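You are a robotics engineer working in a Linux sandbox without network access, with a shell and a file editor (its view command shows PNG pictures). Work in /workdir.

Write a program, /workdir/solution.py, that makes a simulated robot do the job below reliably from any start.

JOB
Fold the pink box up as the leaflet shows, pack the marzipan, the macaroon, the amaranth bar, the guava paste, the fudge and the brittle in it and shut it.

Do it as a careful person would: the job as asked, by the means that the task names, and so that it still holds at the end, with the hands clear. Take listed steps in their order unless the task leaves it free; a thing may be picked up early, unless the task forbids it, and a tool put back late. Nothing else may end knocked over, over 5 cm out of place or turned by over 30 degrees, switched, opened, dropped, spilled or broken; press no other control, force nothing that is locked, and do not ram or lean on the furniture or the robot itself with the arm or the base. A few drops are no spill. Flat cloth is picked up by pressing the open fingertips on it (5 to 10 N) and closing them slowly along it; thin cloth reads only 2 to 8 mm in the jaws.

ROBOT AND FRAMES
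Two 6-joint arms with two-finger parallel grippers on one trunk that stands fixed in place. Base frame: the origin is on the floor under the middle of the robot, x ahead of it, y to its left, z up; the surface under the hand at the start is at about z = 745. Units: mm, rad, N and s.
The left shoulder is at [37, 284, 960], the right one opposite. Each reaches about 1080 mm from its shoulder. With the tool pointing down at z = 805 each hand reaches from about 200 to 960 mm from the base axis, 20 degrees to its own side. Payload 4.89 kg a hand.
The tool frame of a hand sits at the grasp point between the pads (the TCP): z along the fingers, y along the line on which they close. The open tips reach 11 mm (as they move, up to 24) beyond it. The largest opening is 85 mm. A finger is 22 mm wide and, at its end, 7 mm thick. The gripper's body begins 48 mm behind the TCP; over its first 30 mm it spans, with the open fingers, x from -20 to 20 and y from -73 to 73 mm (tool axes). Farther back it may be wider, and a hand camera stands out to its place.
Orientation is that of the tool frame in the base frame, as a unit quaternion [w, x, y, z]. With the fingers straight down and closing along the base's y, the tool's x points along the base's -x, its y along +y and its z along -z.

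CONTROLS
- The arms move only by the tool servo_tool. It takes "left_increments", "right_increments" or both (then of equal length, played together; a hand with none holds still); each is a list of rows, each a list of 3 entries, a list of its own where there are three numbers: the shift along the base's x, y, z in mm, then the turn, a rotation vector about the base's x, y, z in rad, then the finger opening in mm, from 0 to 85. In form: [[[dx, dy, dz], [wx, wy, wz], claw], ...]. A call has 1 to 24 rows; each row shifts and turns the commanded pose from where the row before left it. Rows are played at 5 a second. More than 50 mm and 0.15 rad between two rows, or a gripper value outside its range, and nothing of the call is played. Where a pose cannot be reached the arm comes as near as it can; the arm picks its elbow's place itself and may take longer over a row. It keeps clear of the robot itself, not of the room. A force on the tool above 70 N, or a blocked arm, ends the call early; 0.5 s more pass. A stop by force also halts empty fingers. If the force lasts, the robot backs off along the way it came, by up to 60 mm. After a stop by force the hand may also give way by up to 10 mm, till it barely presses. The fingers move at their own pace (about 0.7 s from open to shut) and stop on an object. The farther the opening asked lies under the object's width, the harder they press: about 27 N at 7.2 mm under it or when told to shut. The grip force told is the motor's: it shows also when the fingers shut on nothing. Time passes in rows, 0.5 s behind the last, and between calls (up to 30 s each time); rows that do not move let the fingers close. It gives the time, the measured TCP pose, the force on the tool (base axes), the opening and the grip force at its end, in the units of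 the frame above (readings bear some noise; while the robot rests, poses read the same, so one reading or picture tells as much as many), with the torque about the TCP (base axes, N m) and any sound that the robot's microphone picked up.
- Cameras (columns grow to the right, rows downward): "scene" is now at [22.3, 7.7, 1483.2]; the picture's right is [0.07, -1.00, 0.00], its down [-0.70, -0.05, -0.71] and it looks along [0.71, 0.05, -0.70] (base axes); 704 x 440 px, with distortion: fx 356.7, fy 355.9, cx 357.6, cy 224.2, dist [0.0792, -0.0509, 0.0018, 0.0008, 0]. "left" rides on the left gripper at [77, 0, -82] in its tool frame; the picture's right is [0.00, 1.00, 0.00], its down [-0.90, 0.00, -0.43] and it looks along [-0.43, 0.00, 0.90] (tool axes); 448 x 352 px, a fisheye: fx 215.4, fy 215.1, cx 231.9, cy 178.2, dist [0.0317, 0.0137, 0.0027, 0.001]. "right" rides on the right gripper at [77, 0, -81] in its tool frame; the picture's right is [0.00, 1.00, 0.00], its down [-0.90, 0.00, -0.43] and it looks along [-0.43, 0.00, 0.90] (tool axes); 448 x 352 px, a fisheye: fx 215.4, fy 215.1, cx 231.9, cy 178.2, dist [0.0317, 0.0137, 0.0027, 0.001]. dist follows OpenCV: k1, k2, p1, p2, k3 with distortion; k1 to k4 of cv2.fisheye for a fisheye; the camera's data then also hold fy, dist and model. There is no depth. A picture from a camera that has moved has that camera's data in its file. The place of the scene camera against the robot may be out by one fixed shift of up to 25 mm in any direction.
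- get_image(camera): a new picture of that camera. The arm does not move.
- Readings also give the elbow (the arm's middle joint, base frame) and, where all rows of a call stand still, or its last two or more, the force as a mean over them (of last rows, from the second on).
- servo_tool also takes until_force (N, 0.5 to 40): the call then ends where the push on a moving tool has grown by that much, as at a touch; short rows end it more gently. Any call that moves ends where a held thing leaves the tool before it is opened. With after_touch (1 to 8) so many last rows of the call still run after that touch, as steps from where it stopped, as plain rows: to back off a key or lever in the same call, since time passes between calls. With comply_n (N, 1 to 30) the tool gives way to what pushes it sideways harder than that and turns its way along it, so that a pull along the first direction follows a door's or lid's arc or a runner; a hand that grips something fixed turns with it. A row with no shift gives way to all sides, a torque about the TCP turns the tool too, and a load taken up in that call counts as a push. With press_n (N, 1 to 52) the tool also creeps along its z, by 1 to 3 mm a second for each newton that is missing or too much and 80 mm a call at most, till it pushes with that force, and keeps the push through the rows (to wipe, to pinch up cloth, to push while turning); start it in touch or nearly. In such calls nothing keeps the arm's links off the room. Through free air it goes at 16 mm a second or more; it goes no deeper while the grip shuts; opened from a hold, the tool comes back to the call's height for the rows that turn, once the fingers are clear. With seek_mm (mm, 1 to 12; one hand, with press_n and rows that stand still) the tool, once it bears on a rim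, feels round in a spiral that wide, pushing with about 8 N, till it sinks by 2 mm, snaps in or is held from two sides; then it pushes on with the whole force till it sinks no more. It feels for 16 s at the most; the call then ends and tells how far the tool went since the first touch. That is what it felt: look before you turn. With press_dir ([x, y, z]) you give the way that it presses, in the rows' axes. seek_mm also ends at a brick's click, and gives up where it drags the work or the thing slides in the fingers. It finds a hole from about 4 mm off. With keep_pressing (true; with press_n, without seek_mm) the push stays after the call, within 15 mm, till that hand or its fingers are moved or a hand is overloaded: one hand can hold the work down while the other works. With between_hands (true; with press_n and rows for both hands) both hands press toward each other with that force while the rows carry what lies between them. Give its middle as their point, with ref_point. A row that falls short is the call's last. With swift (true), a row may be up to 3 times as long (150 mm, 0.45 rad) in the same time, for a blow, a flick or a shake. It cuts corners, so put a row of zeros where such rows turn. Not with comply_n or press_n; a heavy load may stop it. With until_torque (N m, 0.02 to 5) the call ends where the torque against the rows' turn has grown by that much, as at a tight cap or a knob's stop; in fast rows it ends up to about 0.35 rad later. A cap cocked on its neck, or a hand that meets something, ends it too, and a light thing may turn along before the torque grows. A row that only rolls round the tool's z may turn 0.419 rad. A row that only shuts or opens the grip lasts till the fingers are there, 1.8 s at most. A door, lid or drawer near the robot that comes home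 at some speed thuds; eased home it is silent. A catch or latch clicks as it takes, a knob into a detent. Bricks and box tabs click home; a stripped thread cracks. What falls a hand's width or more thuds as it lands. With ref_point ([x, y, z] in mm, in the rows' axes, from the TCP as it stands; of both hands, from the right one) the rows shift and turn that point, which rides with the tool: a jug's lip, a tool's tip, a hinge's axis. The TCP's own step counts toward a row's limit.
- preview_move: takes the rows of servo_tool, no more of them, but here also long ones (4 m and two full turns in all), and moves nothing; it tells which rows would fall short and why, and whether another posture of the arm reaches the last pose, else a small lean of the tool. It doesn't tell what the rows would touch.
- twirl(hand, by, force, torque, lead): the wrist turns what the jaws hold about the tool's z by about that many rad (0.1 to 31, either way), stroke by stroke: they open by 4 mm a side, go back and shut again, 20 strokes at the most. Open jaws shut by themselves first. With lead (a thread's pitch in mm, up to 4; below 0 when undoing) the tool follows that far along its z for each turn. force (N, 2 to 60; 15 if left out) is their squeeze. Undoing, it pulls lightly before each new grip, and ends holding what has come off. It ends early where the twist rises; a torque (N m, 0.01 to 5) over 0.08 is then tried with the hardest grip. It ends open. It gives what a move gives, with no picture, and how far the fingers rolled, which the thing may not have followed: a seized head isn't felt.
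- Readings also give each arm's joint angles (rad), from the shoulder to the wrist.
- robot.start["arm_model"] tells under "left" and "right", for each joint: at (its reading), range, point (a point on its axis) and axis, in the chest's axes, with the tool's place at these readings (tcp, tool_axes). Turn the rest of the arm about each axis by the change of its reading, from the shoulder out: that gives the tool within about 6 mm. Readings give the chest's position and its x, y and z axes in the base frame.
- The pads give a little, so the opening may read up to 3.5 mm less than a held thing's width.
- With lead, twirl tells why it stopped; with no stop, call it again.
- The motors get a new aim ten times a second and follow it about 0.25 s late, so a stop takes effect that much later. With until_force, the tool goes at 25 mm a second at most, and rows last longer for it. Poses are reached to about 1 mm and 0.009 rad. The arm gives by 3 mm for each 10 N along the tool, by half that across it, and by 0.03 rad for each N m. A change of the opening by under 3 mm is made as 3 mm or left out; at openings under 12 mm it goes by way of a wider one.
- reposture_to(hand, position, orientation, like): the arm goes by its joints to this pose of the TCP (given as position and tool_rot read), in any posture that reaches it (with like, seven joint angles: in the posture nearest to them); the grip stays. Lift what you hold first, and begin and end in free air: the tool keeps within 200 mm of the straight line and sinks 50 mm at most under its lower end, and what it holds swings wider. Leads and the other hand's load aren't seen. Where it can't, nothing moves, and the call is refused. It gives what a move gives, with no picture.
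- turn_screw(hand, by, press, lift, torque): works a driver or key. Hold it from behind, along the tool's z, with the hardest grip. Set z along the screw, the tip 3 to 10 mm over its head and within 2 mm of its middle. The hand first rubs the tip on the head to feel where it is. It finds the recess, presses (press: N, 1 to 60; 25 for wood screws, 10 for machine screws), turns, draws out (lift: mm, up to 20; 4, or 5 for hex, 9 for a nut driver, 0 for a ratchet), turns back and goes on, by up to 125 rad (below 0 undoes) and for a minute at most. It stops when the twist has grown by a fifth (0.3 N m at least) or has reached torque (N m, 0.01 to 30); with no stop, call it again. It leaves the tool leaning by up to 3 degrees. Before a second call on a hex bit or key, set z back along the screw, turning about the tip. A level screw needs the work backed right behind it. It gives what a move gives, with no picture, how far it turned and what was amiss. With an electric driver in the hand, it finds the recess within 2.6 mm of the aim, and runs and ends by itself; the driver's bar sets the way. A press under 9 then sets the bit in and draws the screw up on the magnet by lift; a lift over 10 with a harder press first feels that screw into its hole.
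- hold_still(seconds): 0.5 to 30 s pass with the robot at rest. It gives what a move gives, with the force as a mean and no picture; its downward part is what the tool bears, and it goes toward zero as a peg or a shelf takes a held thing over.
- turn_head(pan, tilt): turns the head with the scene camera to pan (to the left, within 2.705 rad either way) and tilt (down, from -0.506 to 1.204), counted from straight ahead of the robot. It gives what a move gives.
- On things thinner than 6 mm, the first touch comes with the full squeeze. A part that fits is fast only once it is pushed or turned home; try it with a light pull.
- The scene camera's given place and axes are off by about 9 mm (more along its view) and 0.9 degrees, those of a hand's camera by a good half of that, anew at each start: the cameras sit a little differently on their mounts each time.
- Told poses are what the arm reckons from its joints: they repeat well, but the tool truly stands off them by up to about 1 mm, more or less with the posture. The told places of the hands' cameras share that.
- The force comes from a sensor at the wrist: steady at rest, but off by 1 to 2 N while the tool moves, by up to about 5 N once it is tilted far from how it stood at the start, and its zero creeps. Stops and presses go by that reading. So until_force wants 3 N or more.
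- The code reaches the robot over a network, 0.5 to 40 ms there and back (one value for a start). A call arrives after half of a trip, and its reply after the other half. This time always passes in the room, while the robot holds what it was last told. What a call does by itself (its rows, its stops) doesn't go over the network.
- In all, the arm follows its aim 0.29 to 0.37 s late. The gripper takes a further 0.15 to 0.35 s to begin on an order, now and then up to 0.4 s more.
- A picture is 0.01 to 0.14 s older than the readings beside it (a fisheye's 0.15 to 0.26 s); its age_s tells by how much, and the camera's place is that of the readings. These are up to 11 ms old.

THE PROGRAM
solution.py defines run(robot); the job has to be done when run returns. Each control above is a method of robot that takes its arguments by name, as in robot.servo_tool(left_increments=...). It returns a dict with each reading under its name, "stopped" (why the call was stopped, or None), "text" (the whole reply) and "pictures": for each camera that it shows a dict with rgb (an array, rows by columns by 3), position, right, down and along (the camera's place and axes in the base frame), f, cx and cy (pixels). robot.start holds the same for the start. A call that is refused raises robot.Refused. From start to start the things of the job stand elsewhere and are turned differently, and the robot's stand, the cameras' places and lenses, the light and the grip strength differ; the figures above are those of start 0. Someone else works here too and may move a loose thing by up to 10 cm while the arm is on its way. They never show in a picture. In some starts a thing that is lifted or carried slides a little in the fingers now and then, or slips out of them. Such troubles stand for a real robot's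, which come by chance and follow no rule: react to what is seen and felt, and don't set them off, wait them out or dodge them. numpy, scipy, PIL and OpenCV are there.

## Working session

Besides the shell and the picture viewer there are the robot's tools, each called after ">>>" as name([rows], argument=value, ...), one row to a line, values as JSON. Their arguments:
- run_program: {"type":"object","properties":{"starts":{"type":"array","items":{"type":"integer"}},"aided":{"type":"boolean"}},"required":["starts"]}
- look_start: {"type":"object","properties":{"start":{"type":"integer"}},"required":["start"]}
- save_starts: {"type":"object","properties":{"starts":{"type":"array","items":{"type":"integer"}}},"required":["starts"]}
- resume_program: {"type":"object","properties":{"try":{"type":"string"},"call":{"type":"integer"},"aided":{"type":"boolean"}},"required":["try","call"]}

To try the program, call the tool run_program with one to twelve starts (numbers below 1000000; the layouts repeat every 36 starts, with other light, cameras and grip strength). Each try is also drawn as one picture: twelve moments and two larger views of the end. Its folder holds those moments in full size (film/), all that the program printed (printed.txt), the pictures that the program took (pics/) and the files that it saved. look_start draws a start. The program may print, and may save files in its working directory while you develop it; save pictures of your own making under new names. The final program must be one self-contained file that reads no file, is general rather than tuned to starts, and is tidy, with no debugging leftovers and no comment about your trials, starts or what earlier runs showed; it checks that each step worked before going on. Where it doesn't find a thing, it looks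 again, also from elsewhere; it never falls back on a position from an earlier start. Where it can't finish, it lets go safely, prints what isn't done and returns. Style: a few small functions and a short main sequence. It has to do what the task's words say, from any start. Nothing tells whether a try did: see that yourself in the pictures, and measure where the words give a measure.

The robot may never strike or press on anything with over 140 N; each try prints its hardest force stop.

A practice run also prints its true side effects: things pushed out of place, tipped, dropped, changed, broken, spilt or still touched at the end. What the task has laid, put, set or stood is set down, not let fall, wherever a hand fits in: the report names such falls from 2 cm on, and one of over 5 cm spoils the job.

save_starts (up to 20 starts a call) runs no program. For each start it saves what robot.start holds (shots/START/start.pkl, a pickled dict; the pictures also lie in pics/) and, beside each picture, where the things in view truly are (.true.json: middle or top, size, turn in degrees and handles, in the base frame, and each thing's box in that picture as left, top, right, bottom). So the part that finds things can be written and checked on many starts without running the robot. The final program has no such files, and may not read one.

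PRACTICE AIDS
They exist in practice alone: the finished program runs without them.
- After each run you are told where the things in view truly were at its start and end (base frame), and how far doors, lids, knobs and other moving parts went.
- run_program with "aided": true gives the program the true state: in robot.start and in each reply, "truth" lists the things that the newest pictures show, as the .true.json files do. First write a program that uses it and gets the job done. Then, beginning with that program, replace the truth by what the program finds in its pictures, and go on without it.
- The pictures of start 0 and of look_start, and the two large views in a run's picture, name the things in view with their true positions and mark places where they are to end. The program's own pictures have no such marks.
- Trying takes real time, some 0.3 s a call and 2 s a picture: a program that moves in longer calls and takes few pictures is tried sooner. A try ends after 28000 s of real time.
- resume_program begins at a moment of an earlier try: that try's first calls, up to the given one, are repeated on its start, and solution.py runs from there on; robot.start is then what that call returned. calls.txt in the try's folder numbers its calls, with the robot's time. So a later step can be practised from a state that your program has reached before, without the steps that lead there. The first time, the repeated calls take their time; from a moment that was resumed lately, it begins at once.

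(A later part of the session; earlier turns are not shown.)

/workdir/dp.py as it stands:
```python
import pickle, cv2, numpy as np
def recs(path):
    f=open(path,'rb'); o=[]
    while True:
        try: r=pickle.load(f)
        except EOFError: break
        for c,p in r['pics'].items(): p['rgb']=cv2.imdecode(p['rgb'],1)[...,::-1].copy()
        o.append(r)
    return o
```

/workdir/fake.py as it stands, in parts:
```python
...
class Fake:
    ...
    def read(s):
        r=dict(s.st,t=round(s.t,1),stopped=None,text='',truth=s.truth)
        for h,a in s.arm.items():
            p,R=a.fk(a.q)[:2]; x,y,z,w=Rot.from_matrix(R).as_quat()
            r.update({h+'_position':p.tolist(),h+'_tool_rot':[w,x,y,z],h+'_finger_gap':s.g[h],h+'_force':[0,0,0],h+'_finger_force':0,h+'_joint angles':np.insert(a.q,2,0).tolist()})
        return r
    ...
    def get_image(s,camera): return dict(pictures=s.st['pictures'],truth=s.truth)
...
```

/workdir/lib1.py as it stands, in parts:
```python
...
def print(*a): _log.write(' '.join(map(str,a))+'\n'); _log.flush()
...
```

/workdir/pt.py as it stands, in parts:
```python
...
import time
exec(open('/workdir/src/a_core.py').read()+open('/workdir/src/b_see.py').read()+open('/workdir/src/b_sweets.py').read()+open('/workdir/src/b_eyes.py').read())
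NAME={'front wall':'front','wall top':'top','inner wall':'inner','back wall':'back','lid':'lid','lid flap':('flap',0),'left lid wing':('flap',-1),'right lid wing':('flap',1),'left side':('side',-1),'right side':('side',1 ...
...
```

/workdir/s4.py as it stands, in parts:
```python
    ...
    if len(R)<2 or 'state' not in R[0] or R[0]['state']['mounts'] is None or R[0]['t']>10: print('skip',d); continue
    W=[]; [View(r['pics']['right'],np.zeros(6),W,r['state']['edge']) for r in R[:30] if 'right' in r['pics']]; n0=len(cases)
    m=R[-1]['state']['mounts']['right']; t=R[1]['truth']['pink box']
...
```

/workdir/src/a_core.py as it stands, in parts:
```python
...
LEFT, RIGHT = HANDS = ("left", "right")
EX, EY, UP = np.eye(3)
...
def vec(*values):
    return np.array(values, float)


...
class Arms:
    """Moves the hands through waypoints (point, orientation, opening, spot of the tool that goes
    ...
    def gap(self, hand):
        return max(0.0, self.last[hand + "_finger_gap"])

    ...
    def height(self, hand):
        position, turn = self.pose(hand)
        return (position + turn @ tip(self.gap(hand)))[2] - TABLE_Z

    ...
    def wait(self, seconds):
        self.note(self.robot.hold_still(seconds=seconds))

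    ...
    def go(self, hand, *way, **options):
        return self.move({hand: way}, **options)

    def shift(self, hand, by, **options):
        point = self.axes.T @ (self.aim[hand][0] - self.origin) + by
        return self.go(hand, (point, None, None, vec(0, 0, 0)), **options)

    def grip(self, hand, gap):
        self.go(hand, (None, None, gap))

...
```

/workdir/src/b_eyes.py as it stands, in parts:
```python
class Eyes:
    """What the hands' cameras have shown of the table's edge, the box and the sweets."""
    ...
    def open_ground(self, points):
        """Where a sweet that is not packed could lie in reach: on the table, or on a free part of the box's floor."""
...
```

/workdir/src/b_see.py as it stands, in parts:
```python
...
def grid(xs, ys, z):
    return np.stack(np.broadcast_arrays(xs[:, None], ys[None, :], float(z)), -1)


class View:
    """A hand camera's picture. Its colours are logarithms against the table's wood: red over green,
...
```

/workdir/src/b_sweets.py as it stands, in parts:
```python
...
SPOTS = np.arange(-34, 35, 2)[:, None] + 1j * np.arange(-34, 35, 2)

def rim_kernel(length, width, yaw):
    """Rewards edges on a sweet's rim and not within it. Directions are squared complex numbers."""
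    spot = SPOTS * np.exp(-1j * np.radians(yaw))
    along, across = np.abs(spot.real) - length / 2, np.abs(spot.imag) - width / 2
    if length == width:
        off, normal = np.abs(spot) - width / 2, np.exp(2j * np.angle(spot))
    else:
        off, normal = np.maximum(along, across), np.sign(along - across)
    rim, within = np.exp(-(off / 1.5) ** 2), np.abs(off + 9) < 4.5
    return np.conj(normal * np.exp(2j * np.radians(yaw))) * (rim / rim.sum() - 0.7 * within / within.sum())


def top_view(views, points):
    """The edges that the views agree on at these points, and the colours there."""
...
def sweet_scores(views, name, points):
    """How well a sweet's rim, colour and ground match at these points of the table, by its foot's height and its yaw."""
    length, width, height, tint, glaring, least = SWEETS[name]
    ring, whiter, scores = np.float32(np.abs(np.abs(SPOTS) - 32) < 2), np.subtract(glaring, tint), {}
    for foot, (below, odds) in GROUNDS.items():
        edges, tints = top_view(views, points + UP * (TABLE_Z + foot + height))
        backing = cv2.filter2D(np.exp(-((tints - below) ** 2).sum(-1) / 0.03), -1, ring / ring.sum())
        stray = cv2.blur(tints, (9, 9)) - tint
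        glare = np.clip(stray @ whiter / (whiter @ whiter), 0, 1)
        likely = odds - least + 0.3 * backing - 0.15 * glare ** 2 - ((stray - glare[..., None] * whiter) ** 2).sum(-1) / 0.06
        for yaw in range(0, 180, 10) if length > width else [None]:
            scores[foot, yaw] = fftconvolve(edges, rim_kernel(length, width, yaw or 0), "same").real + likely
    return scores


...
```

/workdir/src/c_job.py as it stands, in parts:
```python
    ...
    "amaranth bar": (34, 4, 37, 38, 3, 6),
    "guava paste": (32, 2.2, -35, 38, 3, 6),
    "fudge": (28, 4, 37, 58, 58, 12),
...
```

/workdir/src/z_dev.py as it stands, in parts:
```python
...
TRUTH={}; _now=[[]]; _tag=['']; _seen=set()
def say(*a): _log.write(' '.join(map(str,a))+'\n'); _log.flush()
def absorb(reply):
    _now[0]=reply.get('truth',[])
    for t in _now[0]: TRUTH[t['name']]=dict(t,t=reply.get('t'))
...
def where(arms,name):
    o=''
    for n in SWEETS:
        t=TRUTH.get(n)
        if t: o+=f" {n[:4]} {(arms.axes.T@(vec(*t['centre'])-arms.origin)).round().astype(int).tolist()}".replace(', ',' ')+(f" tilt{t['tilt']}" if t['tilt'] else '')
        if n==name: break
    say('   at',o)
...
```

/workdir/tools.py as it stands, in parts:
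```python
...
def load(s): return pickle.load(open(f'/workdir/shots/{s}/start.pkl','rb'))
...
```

View /tmp/a.png

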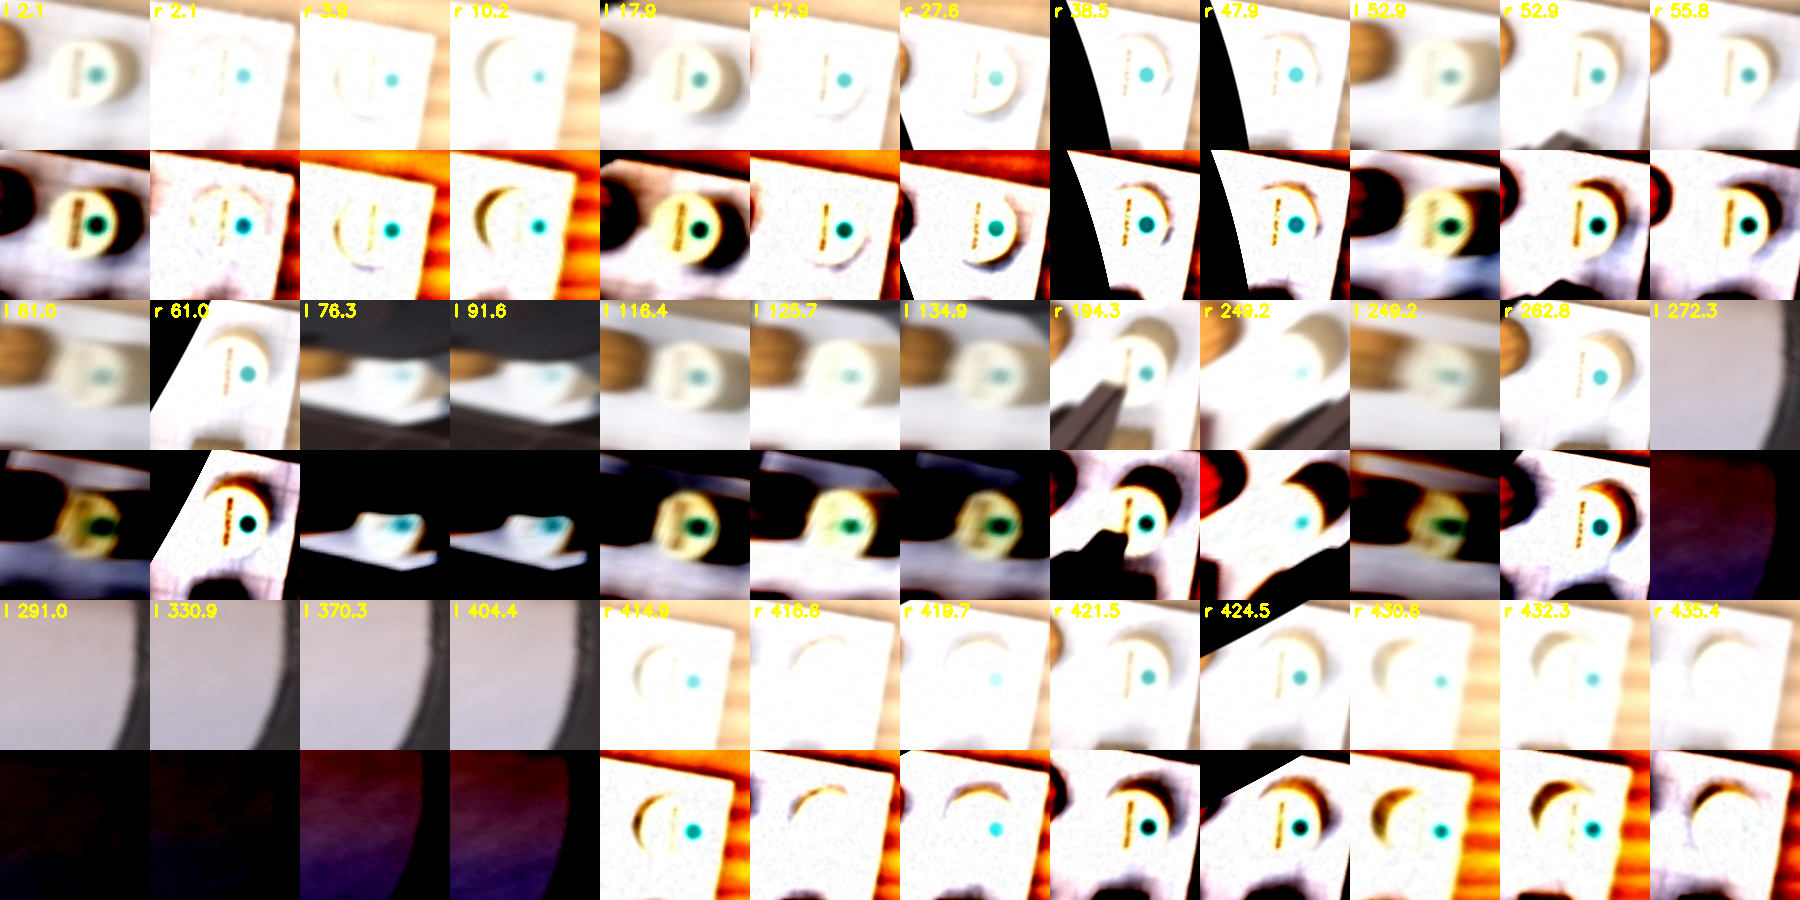

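```bash
cd /workdir; python - <<'EOF'
p='src/b_sweets.py'; s=open(p).read()
s=s.replace('''def rim_kernel(''','''def ring(radius):
    return np.uint8(np.abs(np.abs(SPOTS) - radius) < 2)


def rim_kernel(''')
s=s.replace('''    ring, whiter, scores = np.float32(np.abs(np.abs(SPOTS) - 32) < 2), np.subtract(glaring, tint), {}''','''    whiter, scores = np.subtract(glaring, tint), {}''')
s=s.replace("-1, ring / ring.sum())","-1, ring(32) / ring(32).sum())")
s=s.replace('''        for yaw in range(0, 180, 10) if''','''        if name == "marzipan":          # white on white, it may show little more than its teal dot
            red = cv2.blur(tints[..., 0], (3, 3))
            likely += 0.25 * cv2.dilate(np.clip((cv2.erode(red, ring(10)) - red) / 0.12, 0, 1), ring(9))
        for yaw in range(0, 180, 10) if''')
open(p,'w').write(s)
EOF
sed -i "s/W=\[\]; \[View/W=[]; [View/" s4.py; python s4.py 026 027 032; cat > s12.py <<'EOF'
import sys, pickle, numpy as np, cv2
from multiprocessing import Pool
exec(''.join(open(f'/workdir/src/{n}.py').read() for n in ('a_core','b_see','b_sweets','b_eyes')))
C=pickle.load(open('/tmp/s4.pkl','rb')); n='marzipan'
C=[c for c in C if c['kind']!='close' or n not in c['packed'] or c['run'][9:] in ('40','46','43','39')]
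def one(c):
    cv2.setNumThreads(1)
    vs=[View({**p,'rgb':cv2.imdecode(p['rgb'],1)},c['mount'],list(c['woods']),c['edge']) for p in c['pics']]
    e=Eyes.__new__(Eyes); e.place,e.folds,e.packed,e.edge=c['place'],c['folds'],c['packed'],c['edge']
    if c['kind']!='close': c['middle'],c['reach']=vec(840,-110),260
    steps=np.arange(-c['reach'],c['reach']+1,2); P=grid(c['middle'][0]+steps,c['middle'][1]+steps,0)
    D=np.linalg.norm(P[...,:2]-c['truth'][n][0][:2],axis=-1); S=np.max(list(sweet_scores(vs,n,P).values()),0)
    J=np.where((D>40)&e.open_ground(P),S,-9); T=np.where(D<30,S,-9); at=np.unravel_index(T.argmax(),T.shape)
    top=top_view(vs,P+UP*(745+25))[1][...,0]; dd=D.ravel()[np.where(D<20,cv2.blur(top,(3,3)),9).argmin()]
    return (T.max() if n not in c['packed'] and T.max()>-9 else 9),D[at],J.max(),dd
if __name__=='__main__':
    with Pool(2) as P: O=P.map(one,C)
    for kind in ('survey','stock','close'):
        X=[(o,c['run'][9:]) for o,c in zip(O,C) if c['kind']==kind]
        print(kind,'true',sorted((round(float(o[0]),2),round(o[1]),r) for o,r in X)[:5],'junk',sorted((round(float(o[2]),2),r) for o,r in X)[::-1][:3],'err',sorted((round(o[1]),r) for o,r in X if o[0]<9)[::-1][:3],'dot',np.percentile([o[3] for o,r in X if o[0]<9],[10,50,90]).round(1))
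EOF
time python s12.py
```

```text
250
survey true [(0.13, 19, '40'), (0.38, 7, '42'), (0.38, 11, '46'), (0.39, 4, '39'), (0.4, 12, '46')] junk [(0.15, '41'), (0.14, '48'), (0.1, '68')] err [(19, '40'), (15, '56'), (13, '56')] dot [ 6.4  9.1 17.1]
stock true [(0.23, 3, '40'), (0.46, 4, '43'), (0.51, 2, '46'), (0.53, 2, '46'), (0.57, 3, '42')] junk [(0.1, '67'), (0.1, '45'), (0.07, '47')] err [(6, '54'), (4, '68'), (4, '51')] dot [ 7.6 10.4 12.4]
close true [(0.18, 1, '40'), (0.22, 1, '40'), (0.37, 1, '46'), (0.41, 1, '46'), (0.58, 0, '51')] junk [(0.18, '46'), (0.16, '68'), (0.16, '46')] err [(3, '56'), (3, '53'), (3, '48')] dot [ 8.4  9.7 11. ]
real	0m13.638s
user	0m23.927s
sys	0m0.671s
```

```bash
cd /workdir; grep -n "" runs/032_start54/calls.txt | awk -F: '{print}' | sed -n '278,305p' | cut -c1-200
```

```text
278:278 513.2 s servo_tool
279:279 514.5 s servo_tool
280:280 515.7 s servo_tool
281:281 517.0 s servo_tool
282:282 518.0 s servo_tool
283:283 519.9 s servo_tool
284:284 521.4 s servo_tool
285:285 522.6 s servo_tool
286:286 523.7 s servo_tool
287:287 524.7 s hold_still
288:288 527.3 s servo_tool
289:289 527.3 s get_image
290:290 528.8 s servo_tool
291:291 528.8 s get_image
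292:292 531.1 s servo_tool
293:293 531.1 s get_image
294:294 532.8 s servo_tool
295:295 532.8 s get_image
296:296 535.2 s servo_tool
297:297 535.2 s get_image
298:298 536.8 s servo_tool
299:299 536.9 s get_image
300:300 538.9 s servo_tool
301:301 538.9 s get_image
302:302 540.6 s servo_tool
303:303 540.6 s get_image
304:304 543.8 s servo_tool
305:305 543.8 s get_image
```

```bash
cd /workdir; sed -n '260,277p' runs/032_start54/calls.txt | tr '\n' ';'; cat > src/x_grip.py <<'EOF'
def run(robot):
    try:
        arms=Arms(robot); arms.wait(0.5)
        def z():
            r=robot.get_image(camera='right'); absorb(r); t=TRUTH['guava paste']; return f"z{t['centre'][2]:.0f}t{t['tilt']}"
        def f(): return f"{arms.gap(RIGHT):.1f}/{arms.last['right_finger_force']:.1f}"
        say('start',f(),z(),arms.height(RIGHT))
        for asked in (29.8,29,28.3,28.3,28.3,27.5,27.5,27.5):
            arms.grip(RIGHT,42); arms.grip(RIGHT,asked); o=f'{asked} {f()} {z()}'
            arms.shift(RIGHT,UP*12); o+=f' up {f()} {z()}'
            for k in range(2):
                arms.go(RIGHT,*[(arms.aim[RIGHT][0]-arms.origin+d,None,None,vec(0,0,0)) for d in (EY*35,0*EY)]); o+=f' sh {f()} {z()}'
            arms.wait(4); o+=f' wait {f()} {z()}'
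            arms.shift(RIGHT,-UP*12); say(o)
    except Exception as e: say(traceback.format_exc()); print('CRASH',repr(e)[:100])
EOF
./mk src/x_grip.py
```

```text
260 491.6 s get_image;261 493.1 s servo_tool;262 493.1 s get_image;263 494.7 s servo_tool;264 496.7 s servo_tool;265 498.7 s servo_tool;266 499.6 s servo_tool;267 500.8 s servo_tool;268 502.1 s servo_tool;269 503.1 s servo_tool;270 504.5 s servo_tool;271 505.6 s servo_tool;272 506.6 s hold_still;273 508.0 s servo_tool;274 508.1 s get_image;275 509.5 s servo_tool;276 509.5 s get_image;277 511.2 s servo_tool;
```

>>> resume_program(try="032_start54", call=268, aided=true)

```text
start 54: the program ran to its end; ended at 592 s after 99 calls; force stops 0; side effects: sweet guava is still touched; picture: runs/033_start54/film.png
truly, at the start (base frame, mm): pink box middle [755.0, 228.0, 746.0], turned 5.0 degrees; marzipan middle [940.0, -172.0, 762.0], turned -178.0 degrees; pink box inside top [755.0, 230.0, 748.0], turned 5.0 degrees; macaroon middle [943.0, -101.0, 764.0], turned 175.0 degrees; amaranth bar middle [862.0, -170.0, 763.0], turned -176.0 degrees; guava paste middle [865.0, -98.0, 763.0], turned -178.0 degrees; fudge middle [784.0, -167.0, 763.0], turned 175.0 degrees; brittle middle [787.0, -95.0, 762.0], turned -176.0 degrees; pink box left side middle [639.0, 218.0, 746.0], turned to 0.0 degrees (shut 90.0, open 0.0); pink box left front ear middle [649.0, 96.0, 746.0], turned to -0.0 degrees (shut 90.0, open 0.0); sweets board middle [863.0, -134.0, 749.0], turned 88.0 degrees; pink box left back ear middle [629.0, 339.0, 746.0], turned to 0.0 degrees (shut 90.0, open 0.0); pink box front wall middle [765.0, 107.0, 746.0], turned to -0.0 degrees (shut 90.0, open 0.0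); pink box inner wall middle [770.0, 51.0, 746.0], turned to 0.0 degrees (shut 90.0, open 0.0); pink box wall top middle [768.0, 78.0, 746.0], turned to -0.0 degrees (shut 90.0, open 0.0); pink box back wall middle [745.0, 349.0, 746.0], turned to -0.0 degrees (shut 90.0, open 0.0)
truly, at the end (base frame, mm): pink box middle [709.0, 170.0, 746.0], turned 18.0 degrees; marzipan middle [761.0, 133.0, 756.0], turned -173.0 degrees; pink box inside top [709.0, 172.0, 748.0], turned 18.0 degrees; macaroon middle [681.0, 138.0, 758.0], turned 170.0 degrees; amaranth bar middle [742.0, 186.0, 757.0], turned -164.0 degrees; guava paste middle [865.0, -98.0, 763.0], turned 180.0 degrees; fudge middle [784.0, -167.0, 763.0], turned 175.0 degrees; brittle middle [787.0, -95.0, 762.0], turned -176.0 degrees; sweets board middle [863.0, -134.0, 749.0], turned 88.0 degrees; pink box lid flap middle [623.0, 445.0, 885.0], turned to 84.4 degrees (shut 90.0, open 0.0); pink box right front ear middle [797.0, 100.0, 772.0], turned to 89.6 degrees (shut 90.0, open 0.0); pink box front wall middle [738.0, 78.0, 772.0], turned to 89.4 degrees (shut 90.0, open 0.0); pink box wall top middle [737.0, 81.0, 797.0], turned to 90.5 degrees (shut 90.0, open 0.0); pink box inner wall middle [736.0, 85.0, 772.0], turned to 88.7 degrees (shut 90.0, open 0.0); pink box lid middle [644.0, 378.0, 819.0], turned to -0.6 degrees (shut 90.0, open 0.0); pink box right lid wing middle [728.0, 397.0, 838.0], turned to 92.6 degrees (shut 90.0, open 0.0)
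truly, parts that move: pink box left side turns from 90 (shut) to 0 (open) degrees: 0 at the start, 0 to 137.9 on the way, 89.4 at the end; pink box left front ear turns from 90 (shut) to 0 (open) degrees: -0 at the start, -6.9 to 160.1 on the way, 89.6 at the end; pink box left back ear turns from 90 (shut) to 0 (open) degrees: 0 at the start, -6.8 to 161.1 on the way, 89.6 at the end; pink box front wall turns from 90 (shut) to 0 (open) degrees: -0 at the start, -0 to 91.7 on the way, 89.4 at the end; pink box inner wall turns from 90 (shut) to 0 (open) degrees: 0 at the start, -0.1 to 121.7 on the way, 88.7 at the end; pink box wall top turns from 90 (shut) to 0 (open) degrees: -0 at the start, -0.2 to 94.3 on the way, 90.5 at the end; pink box back wall turns from 90 (shut) to 0 (open) degrees: -0 at the start, -0.2 to 31.4 on the way, 31.3 at the end; pink box right side turns from 90 (shut) to 0 (open) degrees: 0 at the start, 0 to 138.2 on the way, 89.4 at the end
```

```bash
cd /workdir; cat runs/033*/log.txt
```

```text
start 28.3/1.0 z763t0 16.04764262065521
29.8 30.0/0.6 z763t0 up 30.0/1.2 z775t0 sh 30.0/0.4 z774t0 sh 30.0/0.6 z775t0 wait 30.0/0.3 z775t0
29 29.2/1.2 z763t0 up 29.2/0.8 z776t0 sh 29.2/0.7 z776t0 sh 29.2/0.6 z776t0 wait 29.2/0.8 z776t0
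28.3 28.3/0.7 z763t0 up 28.3/1.4 z775t0 sh 28.3/1.1 z776t0 sh 28.3/1.0 z775t0 wait 28.3/2.1 z776t0
   STOPPED stopped in row 1 (right hand): the held thing left the tool; the commanded pose is now the
28.3 27.5/2.8 z763t0 up 27.5/2.0 z775t0 sh 27.5/2.0 z775t0 sh 28.3/5.2 z763t0 wait 27.5/3.0 z763t0
28.3 27.5/2.0 z763t0 up 27.5/2.1 z775t0 sh 27.5/2.5 z775t0 sh 27.5/2.4 z775t0 wait 27.5/2.1 z775t0
27.5 27.9/1.3 z763t0 up 27.9/2.1 z775t0 sh 27.9/1.4 z775t0 sh 27.9/1.6 z775t0 wait 27.9/1.4 z775t0
27.5 27.5/2.4 z763t0 up 27.5/2.0 z775t0 sh 27.5/2.6 z775t0 sh 27.5/2.2 z775t0 wait 27.5/2.1 z775t0
27.5 27.9/1.6 z763t0 up 27.9/1.5 z775t0 sh 27.9/1.7 z775t0 sh 27.9/1.3 z775t0 wait 27.9/1.1 z775t0
```

```bash
cd /workdir; python - <<'EOF'
from dp import recs
R=recs('runs/032_start54/data.pkl')
for n,t in R[1]['truth'].items():
    if not n.startswith('pink box '): print(n,{k:t[k] for k in t if k in('size','yaw','centre')})
EOF
```

```text
pink box {'centre': [755.0, 228.0, 746.0], 'size': [183.0, 193.0, 3.0], 'yaw': 5.0}
marzipan {'centre': [940.0, -172.0, 762.0], 'size': [43.0, 43.0, 17.0], 'yaw': -178.0}
macaroon {'centre': [943.0, -101.0, 764.0], 'size': [43.0, 43.0, 20.0], 'yaw': 175.0}
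amaranth bar {'centre': [862.0, -170.0, 763.0], 'size': [50.0, 34.0, 18.0], 'yaw': -176.0}
guava paste {'centre': [865.0, -98.0, 763.0], 'size': [42.0, 32.0, 19.0], 'yaw': -178.0}
fudge {'centre': [784.0, -167.0, 763.0], 'size': [52.0, 28.0, 19.0], 'yaw': 175.0}
brittle {'centre': [787.0, -95.0, 762.0], 'size': [50.0, 32.0, 17.0], 'yaw': -176.0}
sweets board {'centre': [863.0, -134.0, 749.0], 'size': [150.0, 230.0, 9.0], 'yaw': 88.0}
teal t-shirt {'centre': [976.0, -362.0, 781.0]}
```

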